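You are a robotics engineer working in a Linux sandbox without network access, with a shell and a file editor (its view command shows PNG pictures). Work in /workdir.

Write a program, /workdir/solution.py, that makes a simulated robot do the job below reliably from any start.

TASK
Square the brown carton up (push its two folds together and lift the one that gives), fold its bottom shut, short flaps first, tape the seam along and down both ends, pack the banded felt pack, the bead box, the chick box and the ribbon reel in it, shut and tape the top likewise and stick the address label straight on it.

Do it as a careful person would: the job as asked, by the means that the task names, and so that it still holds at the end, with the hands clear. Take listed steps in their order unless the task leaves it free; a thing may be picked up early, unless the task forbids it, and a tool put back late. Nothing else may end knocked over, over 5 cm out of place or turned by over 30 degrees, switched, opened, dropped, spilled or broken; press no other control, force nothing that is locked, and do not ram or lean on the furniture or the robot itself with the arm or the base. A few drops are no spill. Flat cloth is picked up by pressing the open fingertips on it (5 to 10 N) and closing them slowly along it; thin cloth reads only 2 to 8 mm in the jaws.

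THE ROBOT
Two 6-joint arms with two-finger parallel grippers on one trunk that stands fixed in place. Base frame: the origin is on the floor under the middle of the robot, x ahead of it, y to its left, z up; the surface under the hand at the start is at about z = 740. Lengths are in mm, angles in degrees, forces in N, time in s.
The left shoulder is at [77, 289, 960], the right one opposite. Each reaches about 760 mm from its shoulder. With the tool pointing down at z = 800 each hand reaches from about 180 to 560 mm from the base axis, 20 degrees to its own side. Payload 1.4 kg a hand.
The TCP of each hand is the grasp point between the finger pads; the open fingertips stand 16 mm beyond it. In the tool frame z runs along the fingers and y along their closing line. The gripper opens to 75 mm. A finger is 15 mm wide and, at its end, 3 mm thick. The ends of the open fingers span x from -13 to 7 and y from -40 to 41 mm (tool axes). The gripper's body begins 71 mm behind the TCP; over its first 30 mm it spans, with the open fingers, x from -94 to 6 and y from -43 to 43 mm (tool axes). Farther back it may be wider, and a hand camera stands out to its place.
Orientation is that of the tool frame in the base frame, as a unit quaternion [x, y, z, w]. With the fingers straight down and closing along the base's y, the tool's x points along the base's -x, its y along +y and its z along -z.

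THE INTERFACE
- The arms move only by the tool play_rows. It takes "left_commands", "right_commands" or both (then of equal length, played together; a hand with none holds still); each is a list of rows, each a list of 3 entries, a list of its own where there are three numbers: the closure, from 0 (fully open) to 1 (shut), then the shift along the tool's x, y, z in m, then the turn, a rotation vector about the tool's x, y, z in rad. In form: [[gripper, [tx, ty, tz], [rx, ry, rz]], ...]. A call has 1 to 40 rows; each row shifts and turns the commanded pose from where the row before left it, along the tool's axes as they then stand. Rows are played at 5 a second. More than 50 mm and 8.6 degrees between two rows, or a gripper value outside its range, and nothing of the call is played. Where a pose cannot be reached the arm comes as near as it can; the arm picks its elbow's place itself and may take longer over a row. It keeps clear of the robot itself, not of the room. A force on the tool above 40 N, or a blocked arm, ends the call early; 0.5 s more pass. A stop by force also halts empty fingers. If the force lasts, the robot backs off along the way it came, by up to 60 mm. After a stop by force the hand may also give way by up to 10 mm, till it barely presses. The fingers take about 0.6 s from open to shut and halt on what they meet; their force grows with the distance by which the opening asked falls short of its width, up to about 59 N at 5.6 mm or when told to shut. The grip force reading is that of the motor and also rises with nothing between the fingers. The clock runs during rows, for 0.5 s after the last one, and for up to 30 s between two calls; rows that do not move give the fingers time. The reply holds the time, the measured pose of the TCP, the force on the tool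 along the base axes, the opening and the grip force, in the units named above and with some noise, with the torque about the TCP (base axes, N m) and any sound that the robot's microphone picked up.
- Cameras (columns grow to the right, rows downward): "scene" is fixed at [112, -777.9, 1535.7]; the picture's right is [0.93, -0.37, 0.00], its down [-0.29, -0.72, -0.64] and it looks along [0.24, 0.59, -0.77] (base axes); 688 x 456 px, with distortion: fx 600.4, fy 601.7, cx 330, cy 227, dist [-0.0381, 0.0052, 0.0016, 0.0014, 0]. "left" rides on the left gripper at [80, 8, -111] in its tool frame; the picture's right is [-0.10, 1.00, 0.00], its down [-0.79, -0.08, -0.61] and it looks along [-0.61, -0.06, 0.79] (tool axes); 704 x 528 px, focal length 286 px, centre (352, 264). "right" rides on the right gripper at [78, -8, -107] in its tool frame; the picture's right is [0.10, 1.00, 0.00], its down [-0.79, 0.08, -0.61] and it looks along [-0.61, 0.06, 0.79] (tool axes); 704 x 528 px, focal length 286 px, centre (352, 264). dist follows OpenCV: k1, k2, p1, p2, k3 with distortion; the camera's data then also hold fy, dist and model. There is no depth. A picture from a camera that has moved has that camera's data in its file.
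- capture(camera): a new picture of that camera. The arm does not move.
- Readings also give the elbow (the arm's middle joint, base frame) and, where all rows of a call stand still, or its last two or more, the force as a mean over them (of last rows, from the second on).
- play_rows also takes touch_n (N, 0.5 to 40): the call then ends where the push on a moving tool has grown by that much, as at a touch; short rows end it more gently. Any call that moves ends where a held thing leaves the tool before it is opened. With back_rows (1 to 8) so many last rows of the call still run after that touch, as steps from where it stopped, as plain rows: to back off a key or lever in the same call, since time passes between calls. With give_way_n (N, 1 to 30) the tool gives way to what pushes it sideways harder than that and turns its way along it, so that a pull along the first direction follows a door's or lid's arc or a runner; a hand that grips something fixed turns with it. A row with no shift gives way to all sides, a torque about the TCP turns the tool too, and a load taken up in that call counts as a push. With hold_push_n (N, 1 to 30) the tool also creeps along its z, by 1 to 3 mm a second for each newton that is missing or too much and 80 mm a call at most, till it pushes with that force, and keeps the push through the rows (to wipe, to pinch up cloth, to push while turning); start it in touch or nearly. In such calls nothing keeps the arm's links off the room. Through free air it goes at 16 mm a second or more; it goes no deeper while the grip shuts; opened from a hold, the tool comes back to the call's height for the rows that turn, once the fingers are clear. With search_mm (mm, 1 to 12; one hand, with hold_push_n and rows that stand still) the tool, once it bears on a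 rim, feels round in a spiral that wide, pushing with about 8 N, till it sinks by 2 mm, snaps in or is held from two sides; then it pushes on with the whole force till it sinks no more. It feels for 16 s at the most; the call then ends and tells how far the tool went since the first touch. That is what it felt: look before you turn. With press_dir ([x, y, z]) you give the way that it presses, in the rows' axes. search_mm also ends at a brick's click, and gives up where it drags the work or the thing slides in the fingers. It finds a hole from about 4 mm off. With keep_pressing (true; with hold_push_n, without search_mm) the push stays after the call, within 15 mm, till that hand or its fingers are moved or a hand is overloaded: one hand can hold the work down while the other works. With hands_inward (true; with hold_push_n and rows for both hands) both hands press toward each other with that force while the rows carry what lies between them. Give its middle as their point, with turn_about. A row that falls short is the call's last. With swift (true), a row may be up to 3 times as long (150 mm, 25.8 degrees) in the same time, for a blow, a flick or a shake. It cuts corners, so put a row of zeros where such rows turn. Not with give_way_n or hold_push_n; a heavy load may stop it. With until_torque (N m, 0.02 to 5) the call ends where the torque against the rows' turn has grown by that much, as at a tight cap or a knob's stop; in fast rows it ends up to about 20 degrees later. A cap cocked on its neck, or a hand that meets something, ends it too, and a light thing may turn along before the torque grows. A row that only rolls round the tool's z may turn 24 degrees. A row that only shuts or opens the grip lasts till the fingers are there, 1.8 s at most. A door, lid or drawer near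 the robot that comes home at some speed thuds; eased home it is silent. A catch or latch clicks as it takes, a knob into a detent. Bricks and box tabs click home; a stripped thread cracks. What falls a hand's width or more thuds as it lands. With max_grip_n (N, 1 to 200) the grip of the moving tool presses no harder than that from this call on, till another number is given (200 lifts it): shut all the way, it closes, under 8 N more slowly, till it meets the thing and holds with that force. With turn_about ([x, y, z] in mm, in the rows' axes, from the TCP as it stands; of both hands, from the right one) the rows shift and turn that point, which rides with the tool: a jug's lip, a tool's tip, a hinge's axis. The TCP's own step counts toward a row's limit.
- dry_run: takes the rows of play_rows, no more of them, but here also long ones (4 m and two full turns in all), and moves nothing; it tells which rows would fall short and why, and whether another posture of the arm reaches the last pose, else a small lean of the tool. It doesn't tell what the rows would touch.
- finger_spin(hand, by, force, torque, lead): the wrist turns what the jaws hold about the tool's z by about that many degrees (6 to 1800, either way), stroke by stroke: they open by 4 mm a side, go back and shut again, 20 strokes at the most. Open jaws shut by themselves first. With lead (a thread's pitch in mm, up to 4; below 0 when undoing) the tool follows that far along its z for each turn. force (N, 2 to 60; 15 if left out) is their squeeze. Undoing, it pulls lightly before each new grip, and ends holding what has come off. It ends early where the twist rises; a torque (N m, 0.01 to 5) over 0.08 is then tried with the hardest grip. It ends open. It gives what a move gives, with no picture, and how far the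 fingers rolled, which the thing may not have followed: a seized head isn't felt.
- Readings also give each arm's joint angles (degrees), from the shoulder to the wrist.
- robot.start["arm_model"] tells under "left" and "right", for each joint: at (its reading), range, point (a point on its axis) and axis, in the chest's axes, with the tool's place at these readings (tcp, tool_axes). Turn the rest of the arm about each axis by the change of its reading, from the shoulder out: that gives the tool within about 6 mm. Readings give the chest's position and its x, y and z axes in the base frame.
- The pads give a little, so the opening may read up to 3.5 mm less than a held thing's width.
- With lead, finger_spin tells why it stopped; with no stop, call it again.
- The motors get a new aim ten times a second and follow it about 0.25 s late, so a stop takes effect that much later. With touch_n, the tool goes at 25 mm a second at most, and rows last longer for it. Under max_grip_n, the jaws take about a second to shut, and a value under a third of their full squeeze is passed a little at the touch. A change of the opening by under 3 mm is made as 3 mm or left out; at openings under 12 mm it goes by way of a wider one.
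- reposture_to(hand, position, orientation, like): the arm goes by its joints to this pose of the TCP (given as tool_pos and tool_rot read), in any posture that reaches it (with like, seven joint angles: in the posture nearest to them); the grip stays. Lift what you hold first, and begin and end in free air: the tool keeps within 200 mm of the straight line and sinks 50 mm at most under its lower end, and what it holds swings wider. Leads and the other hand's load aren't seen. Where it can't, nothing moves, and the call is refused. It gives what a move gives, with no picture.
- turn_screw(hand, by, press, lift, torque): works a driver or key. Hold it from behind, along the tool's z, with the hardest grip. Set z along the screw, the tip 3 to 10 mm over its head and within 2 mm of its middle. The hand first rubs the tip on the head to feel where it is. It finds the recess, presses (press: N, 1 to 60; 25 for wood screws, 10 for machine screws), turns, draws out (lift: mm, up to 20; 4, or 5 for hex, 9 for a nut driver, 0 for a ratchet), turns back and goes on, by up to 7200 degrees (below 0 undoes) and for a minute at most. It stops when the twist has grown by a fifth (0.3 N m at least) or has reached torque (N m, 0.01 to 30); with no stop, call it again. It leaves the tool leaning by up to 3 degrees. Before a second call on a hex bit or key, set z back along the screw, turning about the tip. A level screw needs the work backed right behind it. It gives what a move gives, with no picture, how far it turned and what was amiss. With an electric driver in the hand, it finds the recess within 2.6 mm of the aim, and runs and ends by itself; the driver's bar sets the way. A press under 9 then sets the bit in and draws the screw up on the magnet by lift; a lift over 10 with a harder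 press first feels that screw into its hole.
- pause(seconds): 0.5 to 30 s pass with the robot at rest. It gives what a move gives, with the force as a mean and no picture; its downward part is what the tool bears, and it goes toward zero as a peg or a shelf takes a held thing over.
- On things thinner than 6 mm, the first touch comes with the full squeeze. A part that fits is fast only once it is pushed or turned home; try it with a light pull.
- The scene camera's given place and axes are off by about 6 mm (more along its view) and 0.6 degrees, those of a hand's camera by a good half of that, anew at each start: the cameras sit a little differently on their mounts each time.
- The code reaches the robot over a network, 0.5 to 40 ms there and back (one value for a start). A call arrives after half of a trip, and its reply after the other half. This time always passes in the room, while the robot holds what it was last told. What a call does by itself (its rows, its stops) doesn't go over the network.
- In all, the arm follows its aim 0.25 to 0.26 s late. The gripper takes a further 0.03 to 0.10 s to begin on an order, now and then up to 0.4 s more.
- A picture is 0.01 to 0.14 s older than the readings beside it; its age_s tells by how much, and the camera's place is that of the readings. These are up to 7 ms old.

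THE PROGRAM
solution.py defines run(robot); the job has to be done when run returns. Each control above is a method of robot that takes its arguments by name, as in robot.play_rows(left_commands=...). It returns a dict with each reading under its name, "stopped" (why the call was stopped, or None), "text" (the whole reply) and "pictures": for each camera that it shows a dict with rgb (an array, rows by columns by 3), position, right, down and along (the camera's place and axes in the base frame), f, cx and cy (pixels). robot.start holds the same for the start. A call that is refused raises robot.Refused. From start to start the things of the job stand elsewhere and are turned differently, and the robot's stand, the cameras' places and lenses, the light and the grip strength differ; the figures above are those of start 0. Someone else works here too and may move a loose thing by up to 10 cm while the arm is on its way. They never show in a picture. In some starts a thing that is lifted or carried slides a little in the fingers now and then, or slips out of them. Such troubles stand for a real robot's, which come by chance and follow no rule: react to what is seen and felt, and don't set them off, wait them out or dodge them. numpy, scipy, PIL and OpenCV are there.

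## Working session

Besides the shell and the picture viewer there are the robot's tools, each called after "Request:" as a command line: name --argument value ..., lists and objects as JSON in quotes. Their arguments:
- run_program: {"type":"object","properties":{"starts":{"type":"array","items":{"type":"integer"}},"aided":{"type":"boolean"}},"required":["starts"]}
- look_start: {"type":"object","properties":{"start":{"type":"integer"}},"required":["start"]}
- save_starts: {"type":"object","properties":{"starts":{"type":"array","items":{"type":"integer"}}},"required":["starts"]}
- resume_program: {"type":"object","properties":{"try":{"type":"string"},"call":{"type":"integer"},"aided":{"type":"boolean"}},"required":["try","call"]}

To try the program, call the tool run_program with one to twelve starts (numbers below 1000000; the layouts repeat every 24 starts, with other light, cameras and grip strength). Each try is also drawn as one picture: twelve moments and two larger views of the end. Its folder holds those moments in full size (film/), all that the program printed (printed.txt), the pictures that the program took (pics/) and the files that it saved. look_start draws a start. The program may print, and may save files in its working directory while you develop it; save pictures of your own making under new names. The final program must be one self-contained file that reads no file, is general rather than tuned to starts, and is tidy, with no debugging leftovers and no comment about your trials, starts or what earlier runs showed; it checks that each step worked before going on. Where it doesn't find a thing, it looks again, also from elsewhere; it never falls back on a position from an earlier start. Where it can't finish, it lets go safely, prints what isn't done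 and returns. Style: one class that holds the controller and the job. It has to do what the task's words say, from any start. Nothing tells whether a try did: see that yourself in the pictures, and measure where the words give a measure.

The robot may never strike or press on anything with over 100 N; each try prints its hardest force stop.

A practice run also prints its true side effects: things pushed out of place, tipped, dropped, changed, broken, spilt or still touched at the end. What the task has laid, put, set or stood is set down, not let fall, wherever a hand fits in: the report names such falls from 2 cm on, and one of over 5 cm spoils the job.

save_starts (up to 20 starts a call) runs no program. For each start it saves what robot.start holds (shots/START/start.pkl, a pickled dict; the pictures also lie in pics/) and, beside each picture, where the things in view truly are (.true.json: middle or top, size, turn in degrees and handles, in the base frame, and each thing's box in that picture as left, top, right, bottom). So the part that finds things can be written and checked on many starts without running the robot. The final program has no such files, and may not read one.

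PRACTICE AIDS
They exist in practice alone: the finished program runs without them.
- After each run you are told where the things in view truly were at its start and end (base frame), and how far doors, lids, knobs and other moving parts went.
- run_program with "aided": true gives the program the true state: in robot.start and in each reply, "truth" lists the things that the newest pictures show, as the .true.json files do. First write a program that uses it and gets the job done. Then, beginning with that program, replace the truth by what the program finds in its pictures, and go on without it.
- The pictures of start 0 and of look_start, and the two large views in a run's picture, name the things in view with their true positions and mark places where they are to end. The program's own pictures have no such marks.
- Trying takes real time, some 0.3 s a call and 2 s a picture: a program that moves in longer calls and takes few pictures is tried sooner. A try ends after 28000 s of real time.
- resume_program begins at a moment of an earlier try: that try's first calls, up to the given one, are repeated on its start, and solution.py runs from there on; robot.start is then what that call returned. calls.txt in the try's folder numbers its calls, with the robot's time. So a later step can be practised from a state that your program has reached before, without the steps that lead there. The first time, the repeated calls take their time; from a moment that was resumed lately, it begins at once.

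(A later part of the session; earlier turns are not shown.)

```bash
cd /workdir && cat src/70_tape.py
```

```text
    # ------------------------------------------------------------------ the tape gun

    def gun_grip(self, place, heights):
        """Joint angles of the right arm for the taping grip on the lying gun, at these heights above it."""
        (origin, axes), (point, tool) = lying_gun(place), TAPING_GRIP
        return self.solve("right", origin + apply(axes, point) + times(heights, Z), axes @ tool)

    def grasp_gun(self, planner):
        """Take hold of the handle at the second knot of a way, and tell the way."""
        way = self.approach("gun", lambda: {"right": planner(self.places["gun"])})["right"]
        self.settle("right", way["q"][1])
        if self.attempt < 3 and not self.stays("gun", "right", way["q"][1]) or not 17 < self.jaws("right", 0) < 29:
            self.release_gun(way["q"][:1])
            raise Trouble("the fingers missed the tape gun's handle")
        return way

    def release_gun(self, way_out):
        self.let_go("right", 48)
        self.play({"right": way_out + self.sag["right"]}, mm=20)

    def plan_slide(self, start, goal):
        """A way on which the hand takes the lying gun by its handle and slides it, about its roll, to a place."""
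        along, pitch, roll, side = combinations((-180, -210, -235, -265), range(-40, 41, 10), (-24, -12, 0, 12, 24), (1, -1))
        tool = turn(X, roll) @ frame(times(sin(pitch), X) - times(cos(pitch), Z), times(side, X))
        dislike = np.abs(along + 235) / 60 + np.abs(pitch) / 30 + np.abs(roll) / 3
        others, knots, crowding = self.within_reach("gun", "table"), [], 0
        for share, height, lifted in [(0, 70, 0), (0, 0, 0), *[(share, 6, 1) for share in np.linspace(0, 1, 6)], (1, 0, 0), (1, 70, 0)]:
            origin, axes = gun = lying_gun(between(start, goal, share, ROLL))
            crowding += np.maximum(GUN_BALLS[:, 3] + 10 - block_gaps(origin + GUN_BALLS[:, :3] @ axes.T, others), 0).max()
            knots.append(dict(place=origin + apply(axes, times(along, X) + 32 * Y) + times(height - 2 + lifted * np.abs(roll), Z),
                              axes=axes @ tool, dislike=dislike, blocks=others + [self.blocks["table"], *gun_blocks(gun).values()][:-1]))
        way = self.plan("right", knots, 0 * Z, 48, PARKED, rigid=True, touching=True)
        return way and {**way, "cost": way["cost"] + 2 * crowding, "goal": goal}

    def slide_gun(self, goal):
        """Slide the gun to a place, or as far toward it as the wrist can follow."""

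        def planner(start):
            swing, ways = (goal[2] - start[2] + 180) % 360 - 180, []
            for swing in (swing, swing - 360 * np.sign(swing))[:1 + (abs(swing) > 90)]:
                for share in (1, 0.6, 0.3):
                    way = self.plan_slide(start, between(start, vec(*goal[:2], start[2] + swing), share, ROLL))
                    ways += [(way["cost"] + (1 - share) * (200 + abs(swing)) + abs(swing) / 4, way)] if way else []
            return min(ways, key=lambda entry: entry[0])[1] if ways else None

        if not planner(self.places["gun"]):
            return self.draw_clear("gun", planner)
        way = self.grasp_gun(planner)
        self.follow({"right": way}, range(2, 9), mm=12, deg=4)
        self.note("gun", way["goal"])
        self.release_gun(way["q"][9:])
        if not self.glance("gun", ["right"]):
            self.locate("gun")

    def gun_lies_at(self, goal, mm=20, deg=9):
        first, last = (gun[0] + gun[1] @ ROLL for gun in map(lying_gun, (self.places["gun"], goal)))
        return np.linalg.norm(last - first) < mm and cos(goal[2] - self.places["gun"][2]) > cos(deg)

    def plan_take(self, place):
        """A way to the taping grip, which has the camera toward the gun's nose, and up with the gun."""
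        q = self.gun_grip(place, [70, 0, 40, 90])
        room = min(margin(q).min(), self.clearance("right", q, self.surroundings("gun", "table")).min())
        return dict(q=q, opening=48, room=room) if room > 3 else None

    def handy_place(self):
        """A place near the one at which the gun was found, and from which the hand can take it for taping."""
        start = self.gun_home

        def moved(step):
            return start + step - np.pad(((turn(Z, start[2] + step[2]) - turn(Z, start[2])) @ ROLL)[:2], (0, 1))

        def room(step):
            aside = 0.1 if self.ashore(patch(moved(step), -150, -50, 110)) > 10 else -0.3
            return min((self.plan_take(moved(step)) or {"room": -20})["room"], 18) - np.abs(step) @ vec(0.04, -aside, 0.02)

        return moved(max(np.column_stack(combinations((0, -40, -80), (0, -20), range(-20, 91, 5))), key=room))

    def gun_is_handy(self):
        way = self.plan_take(self.places["gun"])
        return bool(way) and self.gun_lies_at(self.handy_place(), *((40, 20) if way["room"] > 9 else ()))

    def ready_gun(self):
        self.slide_gun(self.handy_place())

    def take_gun(self):
        self.achieve("turn the tape gun to the hand", self.ready_gun, self.gun_is_handy)
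        way = self.grasp_gun(self.plan_take)
        gun = lying_gun(self.places["gun"])
        position, tool = self.pose("right")
        point, axes = TAPING_GRIP
        held = tool.T @ gun[1]
        held = frame(held[:, 2] - Y * held[1, 2], held[:, 0] - Y * held[1, 0])
        self.gun_in_hand = -held @ (gun[1].T @ (position - gun[0]) * vec(1, 0, 1) + point * Y), held
        self.hold("right", "gun", load=np.column_stack([self.gun_in_hand[0] + GUN_BALLS[:, :3] @ held.T, GUN_BALLS[:, 3]]))
        self.gun_sight = self.view("right").mask("gun")
        self.play({"right": way["q"][2:] + self.sag["right"]}, mm=12)
        self.check_gun()

    def check_gun(self):
        """The hand's camera has to show the gun as it did when the jaws had shut on it, but for what a glare may hide."""
        sight = self.view("right").mask("gun")
        less, more = sorted((sight.sum(), self.gun_sight.sum()))
        if (sight & self.gun_sight).sum() < max(0.85 * less, 0.5 * more):
            raise Trouble("the tape gun has slid in the fingers")

    def gun_aim(self, origin, axes, force=0 * Z, weight=GUN_WEIGHT):
        """The aim at which the held gun's roller stands at a place and pushes with a force."""
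        point, held = self.gun_in_hand
        q = self.solve("right", origin, axes @ held.T, point)
        return self.loaded("right", q, force, point) + self.loaded("right", q, weight * Z, point + held @ GUN_MASS) - q

    def lay_gun(self):
        self.places["gun"] = self.handy_place()
        origin, axes = lying_gun(self.places["gun"])
        self.travel({"right": self.gun_aim(origin + 60 * Z, axes)})
        self.play({"right": [self.gun_aim(origin + 8 * Z, axes), self.gun_aim(origin, axes, weight=0)]}, mm=8)
        self.release_gun(self.gun_grip(self.places["gun"], [30, 70]))

    # ------------------------------------------------------------------ taping

    def roll(self, lane, along, height, tilt, into=None, push=0.0, feel=True, mm=6.0):
        """One step of the roller in the plane of the seam: it pushes into a face and keeps its place otherwise.

        The lane holds the carton's pose, the force found so far, how far off its faces were felt, the tape's sounds
        and the number of steps since the last of them. Tells by how much the roller missed its place.
        """
        centre, axes = lane["box"]
        point = self.gun_in_hand[0]
        place, force = vec(along, 0, height) + lane["shift"], lane["force"]
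        if into is not None:
            place, force = place + GUN_GIVE * into * push, force + into * (push - force @ into)
        aim, holding = [self.gun_aim(centre + axes @ place, axes @ rolling(tilt), axes @ force)], [self.aim["left"]]
        if not (self.play({"right": aim}, mm=mm) or self.play({"right": aim, "left": holding}, mm=mm)):
            raise Trouble("the tape gun was stopped")
        sounds = re.findall("rip|snap", str(self.reading["heard"]))
        lane.update(heard=lane["heard"] + sounds, silent=0 if sounds else lane["silent"] + 1)
        miss = place - axes.T @ (self.pose("right", point=point)[0] - centre)
        if np.linalg.norm(miss / vec(50, 25, 60)) > 1:
            raise Trouble("the tape gun ran off the seam")
        motion = self.jacobian("right", self.angles("right"), point) @ axes
        lane["force"] = force + np.clip(0.8 * np.linalg.solve(1000 * motion.T @ (motion / STIFFNESS[:, None]), miss), -2, 2)
        if into is not None and feel:
            lane["shift"] = np.clip(lane["shift"] - into * (miss @ into), -12, 12)
        return miss

    def roller_angles(self, lane, along, height, tilt):
        centre, axes = lane["box"]
        return self.gun_aim(centre + axes @ vec(along, 0, height), axes @ rolling(tilt), weight=0)

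    def new_lane(self):
        centre, axes = self.box
        return dict(box=(centre, axes * vec(-1, -1, 1)), force=0 * Z, shift=0 * Z, heard=[], silent=0)

    def hold_flaps(self):
        """The left hand's open fingertips catch both long flaps, shut them near their edges and hold the carton down."""

        def planner():
            blocks = self.surroundings("carton") + [whole_carton(self.box, (FLAP, 0))]
            knots = [hold_knot(self.box, *step, blocks) for step in ((75, 0), (45, 0), (25, 6), (10, 11), (0, 16))]
            beside = self.roller_angles(self.new_lane(), -98, ON_TOP, -5)
            return {"left": self.plan("left", knots, TIP, STROKE, beside, rigid=True, touching=True)}

        ways = self.approach("carton", planner)
        self.track(ways, [3, 4], self.track(ways, [1, 2], gain=0.5, most=20), gain=0.5, most=20, opening=46)
        self.expect(self.box, SHUT, self.bends[5:])

    def plan_hold(self, lane):
        """A way on which the left hand's shut fingertips hold the carton down on its tape, out of the gun's way."""
        centre, axes = self.box
        blocks = self.surroundings("carton") + [whole_carton(self.box, (FLAP, 0))]
        beside = [self.roller_angles(lane, *step) for step in ((90, ON_TOP, -52), (ON_WALL, -3, -52), (ON_WALL, -3, -25))]
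        tools, ways = ATTITUDES[ATTITUDES[:, 2, 2] < -cos(45)], []
        for along, across in ((0, 10), (25, 10), (0, 35), (25, 35), (-20, 35), (0, 55)):
            spot = centre + axes @ vec(along, across, HALF_HEIGHT + CARD / 2)
            knots = [press_knot(spot + height * Z, Z, force, blocks, tools) for height, force in ((40, 0), (3, 0), (0, 15))]
            ways.append(self.plan("left", knots, TIP, 0, dict(q=beside, opening=22), rigid=True, touching=True))
        return min(filter(None, ways), key=lambda way: way["cost"], default=None)

    def lane_room(self, lane):
        """How far the right arm stays from the ends of its joints and from the robot's beam while it tapes."""
        q = np.array([self.roller_angles(lane, *step) for step in (
            (-152, -2, -3), (-ON_WALL, ON_TOP, -3), (5, ON_TOP, -32), (90, ON_TOP, -52), (ON_WALL, ON_TOP, -52), (ON_WALL, -3, -52),
            (ON_WALL, -3, -25), (ON_WALL + 40, 40, -40))])
        return min(margin(q).min(), self.clearance("right", q, [self.blocks["beam"]]).min() + 5)

    def tape_up(self, lane):
        """Stick the tape on the right end wall, roll up it and set the roller on the seam, from above if a flap is in the way."""
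        centre, axes = lane["box"]
        self.travel({"right": self.gun_aim(centre + axes @ vec(-152, 0, -2), axes @ rolling(-3))})
        for along in (-145, -134):
            self.roll(lane, along, -3, -3)
        self.check_gun()
        for aside in (0, 5):
            lane["shift"][1] = aside
            for push in (3, 4.5, 6, 7, 8):
                if push <= 6 or not lane["heard"]:
                    self.roll(lane, -ON_WALL, -3, -3, X, push)
            self.roll(lane, -ON_WALL, 12, -3, X, 5.5)
            if lane["heard"]:
                break
        else:
            raise Trouble("the tape didn't take on the end wall")
        for height, push in ((30, 5), (43, 4.5), (48, 2)):
            self.roll(lane, -ON_WALL, height, -3, X, push, feel=height < 40)
        if lane["heard"][-1] != "rip":
            raise Trouble("the tape broke on the end wall")
        lane["heard"] = ["rip"]
        self.roll(lane, -ON_WALL - 1, 58, -3, X, 1, feel=False)
        for steps in (((-118, 1), (-107, 1), (-103, 0)), ((-112, 0), (-114, 10), (-112, 20), (-104, 24), (-94, 22), (-92, 8))):
            for along, over in steps:
                self.roll(lane, along, ON_TOP + over, -3)
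            for along, push in ((-101, 1), (-97, 4), (-89, 7), (-78, 9)):
                miss = self.roll(lane, max(along, steps[-1][0]), ON_TOP, -3, -Z, push)
            if miss[0] < 20:
                return
            lane.update(force=2 * Z, shift=lane["shift"] * X)
        raise Trouble("the roller doesn't get on to the seam")

    def tape_along(self, lane):
        """Roll along the seam. No tape is laid while the roller's middle runs in the gap, so a silent roller edges aside."""
        for along, tilt in ((-55, -12), (-25, -22), (5, -32), (35, -42), (65, -50), (90, -52)):
            self.roll(lane, along, ON_TOP, tilt, -Z, 8, mm=8)
            if lane["silent"]:
                lane["shift"][1] = -2 if lane["shift"][1] > 0 else 4
                self.roll(lane, along + 6, ON_TOP, tilt, -Z, 8)

    def tape_down(self, lane):
        """Roll over the left edge and down the end wall; tells whether the tape came all this way in one piece.

        A roller that has fallen silent on the wall edges aside, halfway down, till the tape runs again.
        """
        for along, push, ease in ((98, 7, 1), (104, 4, 0.8), (117, 1, 0.6), (119, 1, 1), (121, 1, 1), (123, 1, 1), (125, 1, 1)):
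            lane["force"][0] *= ease
            miss = self.roll(lane, along, ON_TOP, -52, -Z, push, feel=False)
            if miss[2] > 6 or along - miss[0] > 113:
                break
        lane["force"][2], lane["shift"][2] = 0, min(lane["shift"][2], 0)
        self.roll(lane, ON_WALL + 2, 50, -52, -X, 0, feel=False)
        for push in (2, 1, 0, 0):
            if self.roll(lane, ON_WALL, 44, -52, -X, push, feel=False)[2] > -7:
                break
        self.roll(lane, ON_WALL, 41, -52, -X, 5)
        lane["silent"] = 0
        for height in (27, 14):
            self.roll(lane, ON_WALL, height, -52, -X, 5.5)
        while True:
            while 1 < lane["silent"] < 6:
                lane["shift"][1] += 3
                self.roll(lane, ON_WALL, 15, -52, -X, 4.5, feel=False)
            whole = lane["silent"] < 2 and "snap" not in lane["heard"]
            self.roll(lane, ON_WALL, -1, -52, -X, 5.5)
            if not whole or lane["silent"] < 2:
                return whole

    def cut_tape(self, lane):
        """Tip the blade into the tape till it snaps, and back off."""
        for push in (3.5, 1):
            for height, tilt in ((-1, -44), (-2, -37), (-3, -31), (-3, -25), (0, -18), (2, -12)):
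                if lane["heard"][-1] == "rip":
                    self.roll(lane, ON_WALL, height, tilt, -X, push, feel=False)
            self.roll(lane, ON_WALL + 5, 0, -40, -X, 0, feel=False)
            if lane["heard"][-1] == "snap":
                return self.roll(lane, ON_WALL + 40, 40, -40, mm=12)
        raise Trouble("the tape wasn't cut")

    def tape(self):
        """With the gun in hand, tape up the right end wall, along the seam and down the left end wall, and cut."""
        lane = self.new_lane()
        holding = {"left": self.plan_hold(lane)}
        if not holding["left"] or self.lane_room(lane) < 2:
            raise NoWay("the hands find no way along the seam")
        self.hold_flaps()
        self.tape_up(lane)
        self.lift_off("left", 60 * Z - 50 * self.box[1][:, 0])
        self.park("left")
        self.tape_along(lane)
        self.arrive(holding)
        self.follow(holding, [1, 2])
        whole = self.tape_down(lane)
        self.cut_tape(lane)
        self.lift_off("left", 50 * Z)
        self.park("left")
        if not whole:
            raise Trouble("the tape didn't come all the way")

    def seal(self):
        """Tape the seam, lay the gun down and see whether the tape covers the seam all along."""
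        self.bring(self.work, WORK_AZIMUTH)
        self.achieve("take the tape gun", self.take_gun)
        self.tape()
        self.lay_gun()
        colours = self.on_top(self.locate("carton"))
        taped = (np.abs(colours - np.nanmedian(colours)) > 0.08).any(0)
        if min(self.bends[3:5]) < 72 or taped[:, 33:42].mean() < 0.85:
            raise Trouble("the tape doesn't hold the seam")
```

```bash
cd /workdir && cat src/20_carton.py && grep -n "FLAP_TORQUE\|MOST_LEAN\|ATTEMPTS\|LABEL" src/10_geometry.py src/27_goods.py src/28_sight.py src/25_gun.py | head -30 && cat x3.py drv_all.py /tmp/m1.py && cat runs/141_start210/printed.txt
```

```text
TIP = vec(-0.5, 0, 16)
ATTITUDES = attitudes()
OUTSIDE = vec(HALF_LENGTH + CARD, HALF_WIDTH + CARD, HALF_HEIGHT)
GAUGE_LEAN = 24.0
GAUGE = {hand: fold / sin(GAUGE_LEAN) - 6 for hand, fold in (("left", 3.3), ("right", 9.2))}
GAUGE_TIP = {hand: vec(-3, -SIDE[hand] * (GAUGE[hand] / 2 + 3), 16) for hand in SIDE}
CROSSWISE = OUTSIDE[[1, 0, 2]]
OPEN, SHUT = (0, 0, 0, 0), (90, 90, 90, 90)

# Where the arms work best: on the flat carton, on its bottom, on its top, and as they pack it.
FLAT_PLACE, SLIDE = vec(400, -130, -90), 65.0
WORK, TOP_WORK, WORK_AZIMUTH, PACKING = vec(425, -100), vec(445, -100), 141.0, vec(410, -265, 170)
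LAG = vec(11, -9)  # by so much a carton that hangs from its flap trails the hand
TOP_ARMS = [vec(x, y, 0) for x, y in ((90, 22), (90, -22))]
DRAG_ARMS = [vec(x, y, 0) for x, y in ((160, 0), (155, 95), (155, -95), (85, 100), (85, -100))]
FLAPS = {"right": (0, 1), "left": (0, -1), "far": (1, 1), "near": (1, -1)}


def upright(centre, axes):
    """The pose of a standing carton, with z up and x along its seam to the right."""
    return centre, frame(Z, axes[:, 0] * np.sign(axes[:, 0] @ (X - Y)))


def crosswise(box):
    """The same pose, with x across the seam."""
    return box[0], box[1] @ turn(Z, -90)


def crease(box, name):
    """The middle of an upper flap's crease, the way out of its wall and its half length."""
    (centre, axes), (axis, sign) = box, FLAPS[name]
    out = sign * axes[:, axis]
    return (centre + out * (OUTSIDE[axis] - CARD / 2) + Z * (SHORT_CREASE, HALF_HEIGHT)[axis], out,
            (HALF_WIDTH, HALF_LENGTH)[axis])


def on_flap(box, name, deg, radius, along=0.0, off=CARD / 2):
    """A point on the outside of an upper flap that is folded in by an angle, and the flap's normal."""
    middle, out, _ = crease(box, name)
    normal = cos(deg) * out + sin(deg) * Z
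    return middle + radius * (cos(deg) * Z - sin(deg) * out) + off * normal + along * np.cross(Z, out), normal


def open_carton(box, folds):
    """Blocks for the walls of a standing carton and for those upper flaps whose angles are given."""
    blocks = []
    for name in FLAPS:
        middle, out, half = crease(box, name)
        blocks.append((vec(*middle[:2], (middle[2] + TABLE) / 2), frame(Z, out), vec(CARD / 2, half, (middle[2] - TABLE) / 2)))
        if name in folds:
            point, normal = on_flap(box, name, folds[name], FLAP / 2, off=0)
            blocks.append((point, frame(unit(point - middle), normal), vec(CARD / 2, half, FLAP / 2)))
    return blocks


def whole_carton(box, ends, size=OUTSIDE):
    """One block round a carton whose flaps stand out by so much at its two ends."""
    (centre, axes), (below, above) = box, ends
    return centre + axes[:, 2] * (above - below) / 2, axes, size + Z * (above + below) / 2


def tube(box, hinge, ends, size):
    """Blocks for a carton whose flaps stand out at its ends, without the flap at the hinge."""
    (centre, axes), out = box, -(HALF_HEIGHT + FLAP / 2) * Z
    flaps = [(out + side * (size[0] - CARD / 2) * X, vec(CARD / 2, size[1], FLAP / 2)) for side in (1, -1)]
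    flaps += [(out - hinge[1] * Y, vec(size[0], CARD / 2, FLAP / 2))]
    return [(centre + axes @ middle, axes, half) for middle, half in flaps] + [whole_carton(box, (0, ends[1]), size)]


def lowest_point(block):
    return block[0][2] - np.abs(block[1][2]) @ block[2]


def press_knot(point, normal, force, blocks, axes=ATTITUDES):
    """A knot at which the shut fingertips push on a face; they hold best with their ends or narrow sides."""
    local = apply(np.swapaxes(axes, -1, -2), normal)
    dislike = (1 + local[..., 2]) / 2 + 4 * np.maximum(np.abs(local[..., 1]) - 0.3, 0)
    return dict(place=point + times(np.abs(local) @ vec(7.5, 3, 0), normal), axes=axes, force=-force * normal,
                blocks=blocks, dislike=np.where(local[..., 2] > 0.15, np.inf, dislike))


def hook_knot(box, name, deg, radius, force, blocks, opening, along=0.0, rise=0.0):
    """A knot at which the jaws straddle a flap's edge and the outer finger's pad pushes the flap."""
    point, normal = on_flap(box, name, deg, radius, along)
    out = crease(box, name)[1]
    tilt, lean, swivel, side = combinations(range(-40, 51, 8), range(-60, 61, 10), (-20, -10, 0, 10, 20), (1, -1))
    across = np.cross(Z, out)
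    fingers = times(cos(lean), -times(cos(tilt), Z) - times(sin(tilt), out)) + times(sin(lean), across)
    axes = frame(fingers, times(side, across)) @ turn(Z, swivel)
    inward = axes[:, :, 1] * -np.sign(axes[:, :, 1] @ out)[:, None]
    local = apply(np.swapaxes(axes, 1, 2), normal)
    place = point + rise * Z + inward * opening / 2 + times(7.5 * np.abs(local[:, 0]), normal)
    slant = tilt + max(deg, 0)
    dislike = (swivel / 20) ** 2 + (lean / 60) ** 2 + (np.maximum(slant - 100, 0) / 25) ** 2
    return dict(place=place, axes=axes, force=-force * normal, blocks=blocks,
                dislike=np.where((slant >= 0) & (slant < 145), dislike, np.inf))


def fold_knot(box, name, deg, radius, force, rub, blocks):
    """A knot at which the shut fingertips push a flap from above, and by a share of that toward its crease."""
    axes = ATTITUDES[ATTITUDES[:, 2, 2] < -cos(55)]
    knot = press_knot(*on_flap(box, name, deg, radius), force, blocks, axes)
    inward = sin(deg) * crease(box, name)[1] - cos(deg) * Z
    return {**knot, "force": knot["force"] + rub * force * cos(deg) * inward, "dislike": 5 * (1 + axes[:, 2, 2])}


def pinch_knot(box, name, inward, depth, force, blocks):
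    """A knot at which the jaws straddle an end wall and its folded flap, off the middle, where the hand has room."""
    middle, out, _ = crease(box, name)
    tilts = (0,) if depth >= 0 else (-16, -8, 0, 8, 16)
    tilt, lean, side, along = combinations(tilts, (-16, -8, 0, 8, 16), (1, -1), (5, 15, 25, 35))
    across = times(side, np.cross(Z, out))
    fingers = times(sin(lean), across) + times(sin(tilt), out) - times(cos(lean) * cos(tilt), Z)
    return dict(place=middle - inward * out - depth * Z + times(along, across), force=-force * Z, blocks=blocks,
                axes=frame(fingers, across), dislike=(np.abs(lean) + np.abs(tilt)) / 20)


def standing(place, azimuth, height):
    """The pose of a carton that stands with its z down and its x to the right at this azimuth."""
    along = -heading(azimuth)
    return vec(*place, TABLE + height), np.column_stack([along, np.cross(-Z, along), -Z])


def lying(place, azimuth, size=OUTSIDE):
    """The pose of a carton on its side, with its z away from the robot."""
    along = -heading(azimuth)
    return vec(*place, TABLE + size[1]), np.column_stack([along, -Z, np.cross(Z, along)])
src/10_geometry.py:32:ATTEMPTS = 6
src/10_geometry.py:43:CARD, FLAP, FLAP_TORQUE = 3.5, 76.0, 380.0
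src/27_goods.py:8:FLOOR, MOST_LEAN, STORE = 7.0, 52, vec(370, 130)
src/27_goods.py:25:PINCH, DROOP, LABEL_SPOT = 14.0, 13.0, vec(0, -28, HALF_HEIGHT + CARD / 2)
src/27_goods.py:26:LABEL_BALLS = np.array([(x, y, z, 22) for x in (-25, 25) for y, z in ((0, 40), (-12, 95), (12, 95))], float)
src/28_sight.py:6:FEEDER, LABEL, LABEL_PLACE = vec(59.5, 54.2, 35.6), vec(38, 57, 0.1), vec(0, -30, 75)
src/28_sight.py:118:        return {name: (origin + FEEDER[2] * Z, axes, FEEDER), "feeder label": (origin + axes @ LABEL_PLACE, axes, LABEL)}
from dev import *
def rep(g,W):
    for h,w in W.items():
        R=g.pose(h,w['q'])[1]; print('  ',h,'cost %.1f'%w['cost'],'margin %.0f'%margin(w['aims']).min(),'z',f2(R[0,:,2]),f2(R[-1,:,2]),'x',f2(R[0,:,0]),f2(R[-1,:,0]),'steps',f0(angle_between(R[1:],R[:-1])))
def errs(g,W,k): return ' '.join(f0(g.pose(h,None,TIP)[0]-g.pose(h,W[h]['q'][k],TIP)[0])+f1(g.push(h,TIP)) for h in W)
def stand(x,y,az,z=864): return A(x,y,z),frame(Z,-heading(az))
def carry(g,start,goal,roll,ends,fine=True):
    t=time.time(); W=g.plan_carry(start,goal,roll,ends); rep(g,W); print('plan %.1f s'%(time.time()-t))
    g.arrive(W,g.surroundings()+[whole_carton(start,ends)]); n=len(W['left']['q'])
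    for ks in ([[1,2]]+[[k] for k in range(3,n-2)]+[[n-2,n-1]] if fine else [list(range(1,n))]):
        g.follow(W,ks,mm=10,deg=3.5); c,B=g.true_box(); print(*[f0(B.T@(g.pose(h,None,TIP)[0]-c)) for h in SIDE],errs(g,W,ks[-1]),end=''); g.show()
def why(g,hand,knots,point,opening,beside=None,touching=False,rigid=False):
    "which knots have no pose, and the best margins"
    able=True
    for i,k in enumerate(knots):
        q=g.solve(hand,k['place'],k['axes'],point).reshape(-1,6); room=np.minimum(margin(q),margin(g.loaded(hand,q,k.get('force',0*Z),point))); room=np.where(np.isfinite(k.get('dislike',0)+room),room,-99)
        ok=room>1.5; gap=np.full(len(q),-99.); ag=gap.copy()
        if ok.any():
            gap[ok]=g.clearance(hand,q[ok],k['blocks'],opening,touching)
            if beside is not None: ag[ok]=g.arms_gap(hand,q[ok],beside['q'][i] if isinstance(beside,dict) else beside,opening)
        fin=(gap>0)&((ag>ARMS_APART) if beside is not None else True); able=able&fin if rigid else fin
        print('   knot',i,'reach',ok.sum(),'free',(gap>0).sum(),'apart',fin.sum(),'rigid',able.sum(),'margin %.0f gap %.0f arms %.0f'%(room.max(),gap.max(),ag[gap>0].max() if (gap>0).any() else -99),f0(q[room.argmax()]))
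def explain(g):
    "make plan print why it fails"
    old=g.plan
    def plan(hand,knots,point,opening,beside=None,rigid=False,touching=False):
        w=old(hand,knots,point,opening,beside,rigid,touching)
        if w is None: print(' no way',hand); why(g,hand,knots,point,opening,beside,touching,rigid)
        return w
    g.plan=plan
def fold(g,box,names,steps,others,mock=False,fine=True,watch=30,w=30,along={},back=True):
    "steps: (deg, r, force, rise)"
    K={h:[hook_knot(box,names[h],d,r,f,g.surroundings()+open_carton(box,others),w,along.get(h,0),up) for d,r,f,up in steps] for h in names}
    t=time.time(); W=g.plan_both('fold',{h:dict(knots=K[h],point=TIP,opening=w,touching=True) for h in SIDE}) if len(names)==2 else {h:g.plan_one(h,'fold',K[h],TIP,w,touching=True) for h in names}
    W={h:W[h] for h in SIDE if h in W}; rep(g,W); print('plan %.1f s'%(time.time()-t))
    g.arrive(W,g.surroundings()+open_carton(box,{**{n:0 for n in FLAPS},**others})); n=len(steps)
    for ks in ([[k] for k in range(1,n)] if fine else [list(range(1,n))]):
        g.follow(W,ks); k=ks[-1]; print(steps[k][0],errs(g,W,k),end=''); c,B=g.show()
        if not mock and (np.linalg.norm(c-box[0])>watch or abs(B[:,0]@box[1][:,1])>.25): return False
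    return True
SHORT={'left':'left','right':'right'}; LONG={'left':'far','right':'near'}
def press(g,box,names,steps,others,mock=False,watch=30,w=0):
    "steps: (deg, r, force)"
    K={h:[fold_knot(box,names[h],d,r,f,.25,g.surroundings()+open_carton(box,{**others,**{n:max(d,0) for n in names.values()}})) for d,r,f in steps] for h in names}
    t=time.time(); W=g.plan_both('fold',{h:dict(knots=K[h],point=TIP,opening=w,touching=True) for h in SIDE})
    W={h:W[h] for h in SIDE if h in W}; rep(g,W); print('plan %.1f s'%(time.time()-t))
    g.arrive(W,g.surroundings()+open_carton(box,{**{n:0 for n in FLAPS},**others})); n=len(steps)
    for k in g.track(W,range(1,n)):
        print(steps[k][0],errs(g,W,k),end=''); c,B=g.show()
        if not mock and (np.linalg.norm(c-box[0])>watch or abs(B[:,0]@box[1][:,1])>.25): return None
    return W
def look(g,hand,target,dist=260,name=None,dirs=None,blocks=None):
    cam=A(80,0,-111); view=apply(ATTITUDES,unit(A(-.12,0,1)))
    w=g.plan_one(hand,'look',[dict(place=target-dist*view,axes=ATTITUDES,blocks=blocks or g.surroundings(),dislike=0 if dirs is None else 30*(1-view@unit(dirs)))],cam,g.opening[hand])
    g.travel({hand:w['q'][0]},blocks=blocks); return g.snap(hand,name)
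def cross(b): return upright(b[0],b[1][:,[1,0,2]])
def lie(g,name=None,crosswise=False):
    "truth of a lying carton in lying() axes"
    c,B=g.show(name); z=B[:,2]*np.sign(B[0,2]); y=B[:,0 if crosswise else 1]; y=-y*np.sign(y[2]); return c,np.column_stack([np.cross(y,z),y,z])
def loud(g):
    old=g.arrive
    def arrive(W,*a):
        if all('cost' in w for w in W.values()): rep(g,W)
        old(W,*a)
    g.arrive=arrive
def inspect(g,name='i'):
    "dev: pictures of both ends and the top of the carton"
    c,B=g.box; x=B[:,0]; I=[]
    for i,(hand,t,d,dist) in enumerate((('right',c+x*113,-x-.75*Z,210),('left',c-x*113,x-.9*Z,200),('left',c+48*Z,-Z-.1*Y,230))):
        try:
            g.park(OTHER[hand]); I.append(look(g,hand,t,dist,name+str(i),d)['rgb'][...,::-1])
        except Trouble as e: print('inspect',e)
    if INRUN and I: cv2.imwrite(name+'.png',np.hstack(I))
def log_roll(g,hook=None):
    old=g.roll
    def roll(lane,along,height,tilt,*a,**k):
        if hook: hook(old,lane,along,height,tilt,a,k)
        m=old(lane,along,height,tilt,*a,**k); c,B=lane['box']; p=g.pose('right',None,g.gun_in_hand[0])[0]
        g.say('%4d %3d %3d'%(along,height,tilt),'at',f1(B.T@(p-c)),'F',f1(lane['force']),'sh',f0(lane['shift']),g.reading['heard']); return m
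    g.roll=roll
import sys; sys.path.insert(0,'/workdir')
from x3 import *
@guarded
def run(robot):
    g=Dev(robot,None,at=1) if robot else Blind(1); go(g,0,21); inspect(g); go(g,21)
import sys; sys.path.insert(0,'/workdir')
from x3 import *
import dev
for k in map(int,sys.argv[1:]):
    g=Blind(k); L=[]; g.say=lambda *a:L.append(a); acts=[]
    def wrap(n,info):
        f=getattr(g,n)
        def w(*a): 
            r=f(*a); acts.append(info(*a)); return r
        setattr(g,n,w)
    wrap('move_thing',lambda n,p:n.split()[0]+f0(g.places[n])); wrap('note',lambda n,p:'flat'+f0(p) if n=='flat carton' else '')
    t=time.time()
    try: go(g); r='OK'
    except Exception as e: r='FAIL after step %s: %s %s'%(L[-1][1] if L else None,e,[f.name for f in traceback.extract_tb(e.__traceback__)][2:7])
    print(k,r,'W',g.work,' '.join(a for a in acts if a),'t %.0f cpu %.0f'%(g.reading['t'],time.time()-t))
Trouble while trying to fold the bottom's short flaps: the carton isn't where it was.
Giving up: Stuck("6 attempts to fold the bottom's short flaps have failed"). Not done: fold the bottom's short flaps; crease the bottom's short flaps; fold the bottom's long flaps; tape the bottom; lay the carton down; stand it top up; pack the felt pack; pack the bead box; pack the chick box; pack the ribbon reel; choose a place for the packed carton; fold the top's short flaps; crease the top's short flaps; fold the top's long flaps; tape the top; put the tape gun back; stick the label on; take the hands away.
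```

```bash
cd /workdir && cat dev.py | head -220; cat solution.py | head -40; ls runs | tail -40
```

```text
"dev layer: truth, logging, resume"
import sys,os,glob,pickle,builtins,time,traceback
exec(compile(''.join(open(f).read() for f in sorted(glob.glob('/workdir/src/*.py'))),'/workdir/core.py','exec'))
open('/workdir/core.py','w').write(''.join(open(f).read() for f in sorted(glob.glob('/workdir/src/*.py'))))
A=vec
INRUN='/runs/' in os.getcwd(); _log=open('log.txt','w') if INRUN else sys.stdout
def print(*a,**k): builtins.print(*a,**k,file=_log,flush=True)
def f0(v): return '['+' '.join('%.0f'%x for x in np.ravel(v))+']'
def f1(v): return '['+' '.join('%.1f'%x for x in np.ravel(v))+']'
def f2(v): return '['+' '.join('%.2f'%x for x in np.ravel(v))+']'
CAL0={'left':(A(-0.52,0.84,-0.10,0.68,0.69,1.11),A(-2.13,-2.05,5.12),A(-0.30,-0.34,6.84,0.12,-0.18,-0.04)),'right':(A(0.65,0.14,0.44,-0.97,2.31,0.85),A(3.71,2.62,-2.31),A(11.12,1.28,-12.51,-0.02,-0.42,-0.07))}
CAL1={'left':(A(-1.39,0.88,0,-1.26,-0.17,-0.90),A(-13.17,-8.39,0.87),A(-3.61,-3.27,-2.15,-0.24,0.17,0.02)),'right':(A(-0.08,-0.75,0.52,-5.53,0.48,0.76),A(-21.67,1.47,-0.17),A(-4.33,0.26,6.04,-0.08,-0.05,0.06))}
def load_state(run,call,start='*'):
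    return pickle.load(open(glob.glob('/workdir/runs/%03d_start%s/state/%d.pk'%(run,start,call))[0],'rb'))
class Any:
    def __init__(s,v): s.v=v
    def __repr__(s): return "any"
    __array_ufunc__=None
    __lt__=__gt__=__le__=__ge__=lambda a,b:True
    __sub__=__add__=lambda a,b:a
class Mock:
    "kinematic stand-in for the robot"
    class Refused(Exception): pass
    def __init__(s,start): s.start=start; s.r=dict(start); s.P=None
    def play_rows(s,**kw):
        r={k:v for k,v in s.r.items() if 'reach' not in k}; r['stopped']=None; r['heard']=None
        for h in SIDE:
            for i,(g,t,w) in enumerate(kw.get(h+'_commands',[])):
                assert np.linalg.norm(t)<=.05 and np.linalg.norm(w)<=.1501,(t,w)
                p,R=s.P[h]; p=p+R@A(*t)*1000; R=R@Rotation.from_rotvec(w).as_matrix(); q=inverse(h,p,R)
                if (q<LOWEST-A(0,0,17,0,0,0)).any() or (q>HIGHEST).any(): r[h+' hand out of reach']=(i,f0(p),f0(q)); break
                s.P[h]=(p,R); r[h+'_joint angles']=list(np.insert(q,2,0)); r[h+'_grip_width']=75*(1-g); r[h+'_tool_pos']=p; r[h+'_tool_rot']=Rotation.from_matrix(R).as_quat()
        r['t']+=.5+.2*max(len(kw.get(h+'_commands',[])) for h in SIDE); s.r=r; return r
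    def pause(s,seconds): return s.r
    def reposture_to(s,hand,position,orientation,like):
        s.P[hand]=(A(*position),Rotation.from_quat(orientation).as_matrix()); return s.play_rows(**{hand+'_commands':[[1-s.r[hand+'_grip_width']/75,[0,0,0],[0,0,0]]]})
    def capture(s,camera): return dict(s.r,pictures={camera:pickle.load(open('/workdir/shots/1/start.pkl','rb'))['pictures'][camera]})
class Dev(Packer):
    def __init__(s,robot,cal=None,at=None):
        "at=(run,call): resume"
        if robot is None:
            if isinstance(at,tuple): st=load_state(*at); robot=Mock(st['reading'])
            else:
                import json; r=pickle.load(open('/workdir/shots/%d/start.pkl'%(at if at is not None else 1),'rb')); r['truth']=[t for j in glob.glob('/workdir/shots/%d/pics/*.true.json'%(at if at is not None else 1)) for t in json.load(open(j))['things']]; robot=Mock(r)
        super().__init__(robot); s.T={}; s.calls=0; s.mem={}; s.verbose=True
        if isinstance(at,tuple):
            try: s.__dict__.update(load_state(*at))
            except IndexError:
                print('no state'); s.calls=at[1]
                for h in SIDE: s.opening[h]=s.reading[h+'_grip_width']
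            s.reading=robot.start
            if s.gun_home is None and 'gun' in s.places: s.gun_home=s.places['gun']
            if s.__dict__.get('inland') is not None: s.corner=table_corner(s.inland>0)
            if 'holding' in s.__dict__: s.last_seen=s.box,s.bends; del s.holding
        for h,c in (cal or {}).items(): s.error[h]=s.calibration[h]=np.concatenate(c) if len(c)==3 else c
        if isinstance(robot,Mock): robot.P={h:forward(h,s.aim[h])[:2] for h in SIDE}
        s.heed(); s.dirty=False
    def heed(s):
        t=s.reading.get('truth') or []; s.T.update({x['name']:x for x in t}); s.fresh={x['name'] for x in t}
    def save(s):
        if INRUN and s.dirty:
            os.makedirs('state',exist_ok=True); d={k:v for k,v in s.__dict__.items() if k not in('robot','verbose','watch') and not callable(v)}; d['reading']={k:v for k,v in s.reading.items() if k!='pictures'}
            if 'after' in d: d['aim']={**d['aim'],**d.pop('after')}
            pickle.dump(d,open('state/%d.pk'%s.calls,'wb')); s.dirty=False
    def call(s,name,**kw):
        r=super().call(name,**kw); s.calls+=1; s.heed(); s.dirty=True
        extra={k:v for k,v in r.items() if not k.startswith(('left_','right_','chest','left joints','right joints','stopped')) and k not in('t','stops so far','taken','text','truth','pictures','arm_model') and v}
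        if extra.get('heard')=='rip': extra.pop('heard')
        if r.get('stopped') or extra: print('  !!',s.calls,(r.get('stopped') or '')[:200],extra)
        if name!='play_rows': s.save()
        return r
    def play(s,*a,**k):
        ok=super().play(*a,**k); s.save(); return ok
    def jaws(s,*a,**k):
        w=super().jaws(*a,**k); s.save(); return Any(w) if isinstance(s.robot,Mock) else w
    watch=False
    def follow(s,W,knots,*a,**k):
        knots=list(knots)
        for ks in([[n] for n in knots] if s.watch==2 else [knots]):
            super().follow(W,ks,*a,**k)
            if s.watch: print('k%d'%ks[-1],*[f0(s.pose(h,None,TIP)[0]-s.pose(h,W[h]['q'][ks[-1]],TIP)[0])+f0(s.push(h,TIP)) for h in SIDE if h in W],end=' '); s.show()
    def say(s,*a): print('%3d %5.1f'%(s.calls,s.reading['t']),*a)
    def snap(s,cam,name=None):
        pic=s.call('capture',camera=cam)['pictures'][cam]; s.save()
        if name and INRUN: cv2.imwrite(name+'.png',pic['rgb'][...,::-1]); pickle.dump(dict(pic=pic,q={h:s.angles(h) for h in SIDE},truth=s.reading.get('truth')),open(name+'.pkl','wb'))
        return pic
    def flaps(s):
        return ' '.join('%s:%.0f'%(''.join(w[0] for w in n.split()[2:]),t['now']) for n,t in sorted(s.T.items()) if n in s.fresh and 'now' in t and abs(t['now'])>0.6 and 'back wall' not in n and 'left wall' not in n)
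    def true_box(s):
        T=s.T; th=[T[k]['now'] for k in('brown carton left wall','brown carton right wall') if k in s.fresh]; th=th[0] if th else 90
        ct,st=cos(th),sin(th); M=[];W=[]
        wall={'front':A(-75*ct,75*st+1.75,0),'back':A(75*ct,-75*st-1.75,0),'left':A(-110-1.75*st,-1.75*ct,0),'right':A(110+1.75*st,1.75*ct,0)}
        for k,p in wall.items():
            nm='brown carton' if k=='front' else 'brown carton %s wall'%k
            if nm in s.fresh: M.append(p); W.append(T[nm]['centre'])
            for end,sg in(('top',1),('bottom',-1)):
                nm='brown carton %s %s flap'%(k,end)
                if nm in s.fresh: M.append(p+Z*sg*(48 if k in('front','back') else 44.9)); W.append(T[nm]['pivot'])
        if len(M)<3: return np.zeros(3),np.eye(3)
        M,W=np.array(M),np.array(W,float); R=Rotation.align_vectors(W-W.mean(0),M-M.mean(0))[0].as_matrix()
        return W.mean(0)-R@M.mean(0),R
    def true_skew(s):
        c,B=s.true_box(); U=upright(c,B)[1]; th=[s.T[k]['now'] for k in('brown carton left wall','brown carton right wall') if k in s.fresh]; th=th[0] if th else 90
        d=U.T@B@A(-cos(th),sin(th),0); return arctan(d[0]*np.sign(d[1]),abs(d[1]))
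    def show(s,name=None,cam='scene'):
        if name is not None: s.snap(cam,name)
        c,B=s.true_box(); s.say('BOX',f0(c),'az%.0f'%(arctan(B[1,0],B[0,0])%180),'' if abs(B[2,2])>.9995 else 'x'+f2(B[:,0])+'z'+f2(B[:,2]),s.flaps()); return c,B
    def true_flat(s):
        t=s.T['brown carton']; return A(*t['centre'][:2],740),turn(Z,t['yaw'])
    def true_gun(s):
        t=s.T['red tape gun']; G=turn(Z,t['yaw']); return A(*t['centre'])+G@A(141.5,-49.5,0),G
    def roll(s,lane,along,height,tilt,*a,**k):
        if isinstance(s.robot,Mock): lane['force']=0*Z; lane['shift']=0*Z
        miss=0*Z
        try: miss=super().roll(lane,along,height,tilt,*a,**k)
        except Trouble as e:
            if not(isinstance(s.robot,Mock) and 'ran off' in str(e)): raise
        if s.watch:
            c,B=upright(*s.true_box()); B=B*A(-1,-1,1); p,R=s.pose('right',None,s.gun_in_hand[0]); G=R@s.gun_in_hand[1]; Gb=B.T@G
            slip=f0(G.T@(A(*s.T['red tape gun']['centre'])-p)-A(-141.5,49.5,0)) if 'red tape gun' in s.fresh else '?'
            s.say('%4d %3d %3d'%(along,height,tilt),'at',f0(B.T@(p-c)),'tau%.0f'%arctan(Gb[0,0],-Gb[2,0]),'F',f1(lane['force']),'sh',f0(lane['shift']),'slip',slip,'box',f0(B.T@(c-lane['box'][0])),'%.0f'%(arctan(B[1,0],B[0,0])),s.flaps(),'gap%.0f'%s.arms_gap('left',s.angles('left'),s.angles('right')))
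        if isinstance(s.robot,Mock): lane['heard'].append('snap' if along>120 and tilt>-41 else 'rip'); miss=0*Z; lane['silent']=0
        return miss
    def view(s,hand):
        v=super().view(hand); s.save()
        if INRUN: pickle.dump(dict(pic=s.reading['pictures'][hand],hand=hand,q=s.angles(hand),truth=s.reading.get('truth')),open('v%03d.pkl'%s.calls,'wb')) if s.keep else 0
        return v
    keep=True
    def survey(s,V):
        s.verbose=False; r=super().survey(V); s.verbose=True
        s.say('survey',' '.join('%s %.2f %s;'%(n.split()[0],r[n],f0(p)) for n,p in s.places.items()))
        k=int(os.getcwd().split('start')[1])%24
        if min(r.values())>.5 and not truth_places(k): pickle.dump((s.calibration,dict(s.places),s.inland),open('/workdir/st/lay%d.pk'%k,'wb'))
        return r
    def shows_inside(s,name,view):
        if isinstance(s.robot,Mock): return True
        r=super().shows_inside(name,view); s.say('inside',name,r); s.goods(); return r
    def on_top(s,views):
        if isinstance(s.robot,Mock): m=np.full((2,105,75),.38); m[:,:,26:49]=.6; m[:,24:80,5:43]=.05; return m
        return super().on_top(views)
    def see_label(s):
        r=super().see_label(); s.say('label seen',r if r is None else f1(r)); t=s.T.get('address label')
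        if t and not isinstance(s.robot,Mock): c,B=upright(*s.true_box()); s.say('label true',f0(B.T@(A(*t['centre'])-c)),'yaw %.0f'%(t['yaw']-arctan(B[1,0],B[0,0])),t['foot_top_z'],'address label' in s.fresh)
        return r
    def best_fit(s,views,model,shifts,*a):
        r=super().best_fit(views,model,shifts,*a)
        if s.verbose: s.say('   fit',model['colour'],len(views),'x%d'%len(shifts),'%.2f'%r[0],f0(r[1]),'d',f0((r[1]-model['guess'])[:3]))
        return r
    def check_gun(s):
        if isinstance(s.robot,Mock): return
        try: super().check_gun()
        finally:
            p=s.reading['pictures']['right']; m=View('right',s.angles('right'),p,s.white['right']).mask('gun'); r=s.gun_sight
            P,R=s.pose('right',None,s.gun_in_hand[0]); G=R@s.gun_in_hand[1]; t=s.T['red tape gun']
            s.say('gun iou %.3f area %d %d shift'%((m&r).sum()/(m|r).sum(),r.sum(),m.sum()),f1(np.argwhere(m).mean(0)-np.argwhere(r).mean(0)) if m.any() else '', 'true',f0(G.T@(A(*t['centre'])-P)-A(-141.5,49.5,0)))
    def stays(s,name,hand,q):
        if isinstance(s.robot,Mock): return True
        r=super().stays(name,hand,q); s.say('stays',name,r,f1(s.pose(hand,q)[1].T@(s.pose(hand)[0]-s.pose(hand,q)[0]))); return r
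    def squaring(s,*a):
        W=super().squaring(*a)
        return {h:{**w,'aims':w['q']} for h,w in W.items()} if isinstance(s.robot,Mock) and len(a[1])>10 else W
    def spot(s,views,name): return (0,s.places[name]) if isinstance(s.robot,Mock) else super().spot(views,name)
    def glance(s,name,hands): return True if isinstance(s.robot,Mock) else super().glance(name,hands)
    def locate(s,name):
        if isinstance(s.robot,Mock): s.overview(s.corners(name).mean(0)); return
        try: return super().locate(name)
        finally:
            if name=='carton' and s.T: s.show(); print('          skew %.0f'%s.true_skew()) if abs(s.true_skew())>3 else 0
    def goods(s):
        c,B=upright(*s.true_box())
        s.say(*['%s %s %.0f%s;'%(n.split()[-2],f0(B.T@(A(*t['centre'])-c)+Z*(c[2]-740)),t['yaw']-arctan(B[1,0],B[0,0]),'' if n in s.fresh else '(old)') for n,t in s.T.items() if n.replace('banded ','') in GOODS])
    def true_things(s):
        for n,t in s.T.items():
            if 'size' in t and 'centre' in t and 'carton' not in n and 'label' not in n and 'gun' not in n: s.blocks[n.replace('banded ','')]=(A(*t['centre']),turn(Z,t['yaw']),A(*t['size'])/2)
        if 'address label' in s.T:
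            t=s.T['address label']; R=turn(Z,t['yaw']); s.blocks['feeder']=(A(*t['centre'][:2],778)+R@A(0,15,0),R,A(60,72,40))
def guarded(f):
    def run(robot):
        try: f(robot)
        except Exception as e: print('FAIL',repr(e),[(f.name,f.lineno) for f in traceback.extract_tb(e.__traceback__)][3:])
    return run

def truth_places(k):
    "places of a layout from the survey fits or the true files"
    import json
    f=glob.glob('/workdir/st/lay%d.pk'%k)
    if f: return pickle.load(open(f[0],'rb'))
    f=glob.glob('/workdir/runs/08[34]_start%d/fit.pk'%k)
    if f: E,R,_,inl=pickle.load(open(f[0],'rb')); return E,R,inl
class Blind(Dev):
    "mock with known places"
    def __init__(s,k): super().__init__(None,None,at=k%24); s.k=k; s.verbose=False
    def survey(s,V):
        E,R,inl=truth_places(s.k); s.corner=table_corner(inl>0); s.calibration=dict(E); s.error=dict(E)
        for n,p in R.items(): s.note(n,p)
        return {}
def go(g,first=0,last=99):
    for i,f in list(enumerate(g.steps()))[first:last]:
        t=time.process_time(); g.achieve(*f); g.dirty=True; g.save(); g.say('== step',i,f[0],'cpu %.0f'%(time.process_time()-t))
import sys; sys.path.insert(0,'/workdir')
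from x3 import *
@guarded
def run(robot):
    g=Dev(robot,None,at=1) if robot else Blind(210); k=int(os.getcwd().split('start')[1]) if robot else 210
    old=g.call
    def call(name,**kw):
        if g.reading['t']>{206:200,210:340}.get(k,590): raise RuntimeError('time')
        return old(name,**kw)
    g.call=call
    go(g,0,4)
    if k==210:
        loud(g); f=g.follow
        def follow(W,ks,*a,**kw):
            f(W,ks,*a,**kw); g.snap('left'); c,B=upright(*g.true_box())
            g.say(list(ks),*[h+f0(B.T@(g.pose(h,None,TIP)[0]-c))+f0(B.T@(g.pose(h,W[h]['q'][list(ks)[-1]],TIP)[0]-c))+f0(B.T@g.push(h,TIP)) for h in W],f0(c),g.flaps())
        g.follow=follow
    go(g,4,8)
134_start34
135_start34
136_start34
137_start34
138_start32
138_start34
138_start36
138_start44
138_start47
138_start77
138_start78
138_start79
138_start81
138_start83
138_start85
138_start86
139_start34
140_start34
141_start200
141_start201
141_start202
141_start203
141_start204
141_start205
141_start206
141_start207
141_start208
141_start209
141_start210
141_start211
142_start206
142_start208
142_start210
142_start212
142_start213
142_start214
142_start215
142_start226
142_start228
142_start234
```

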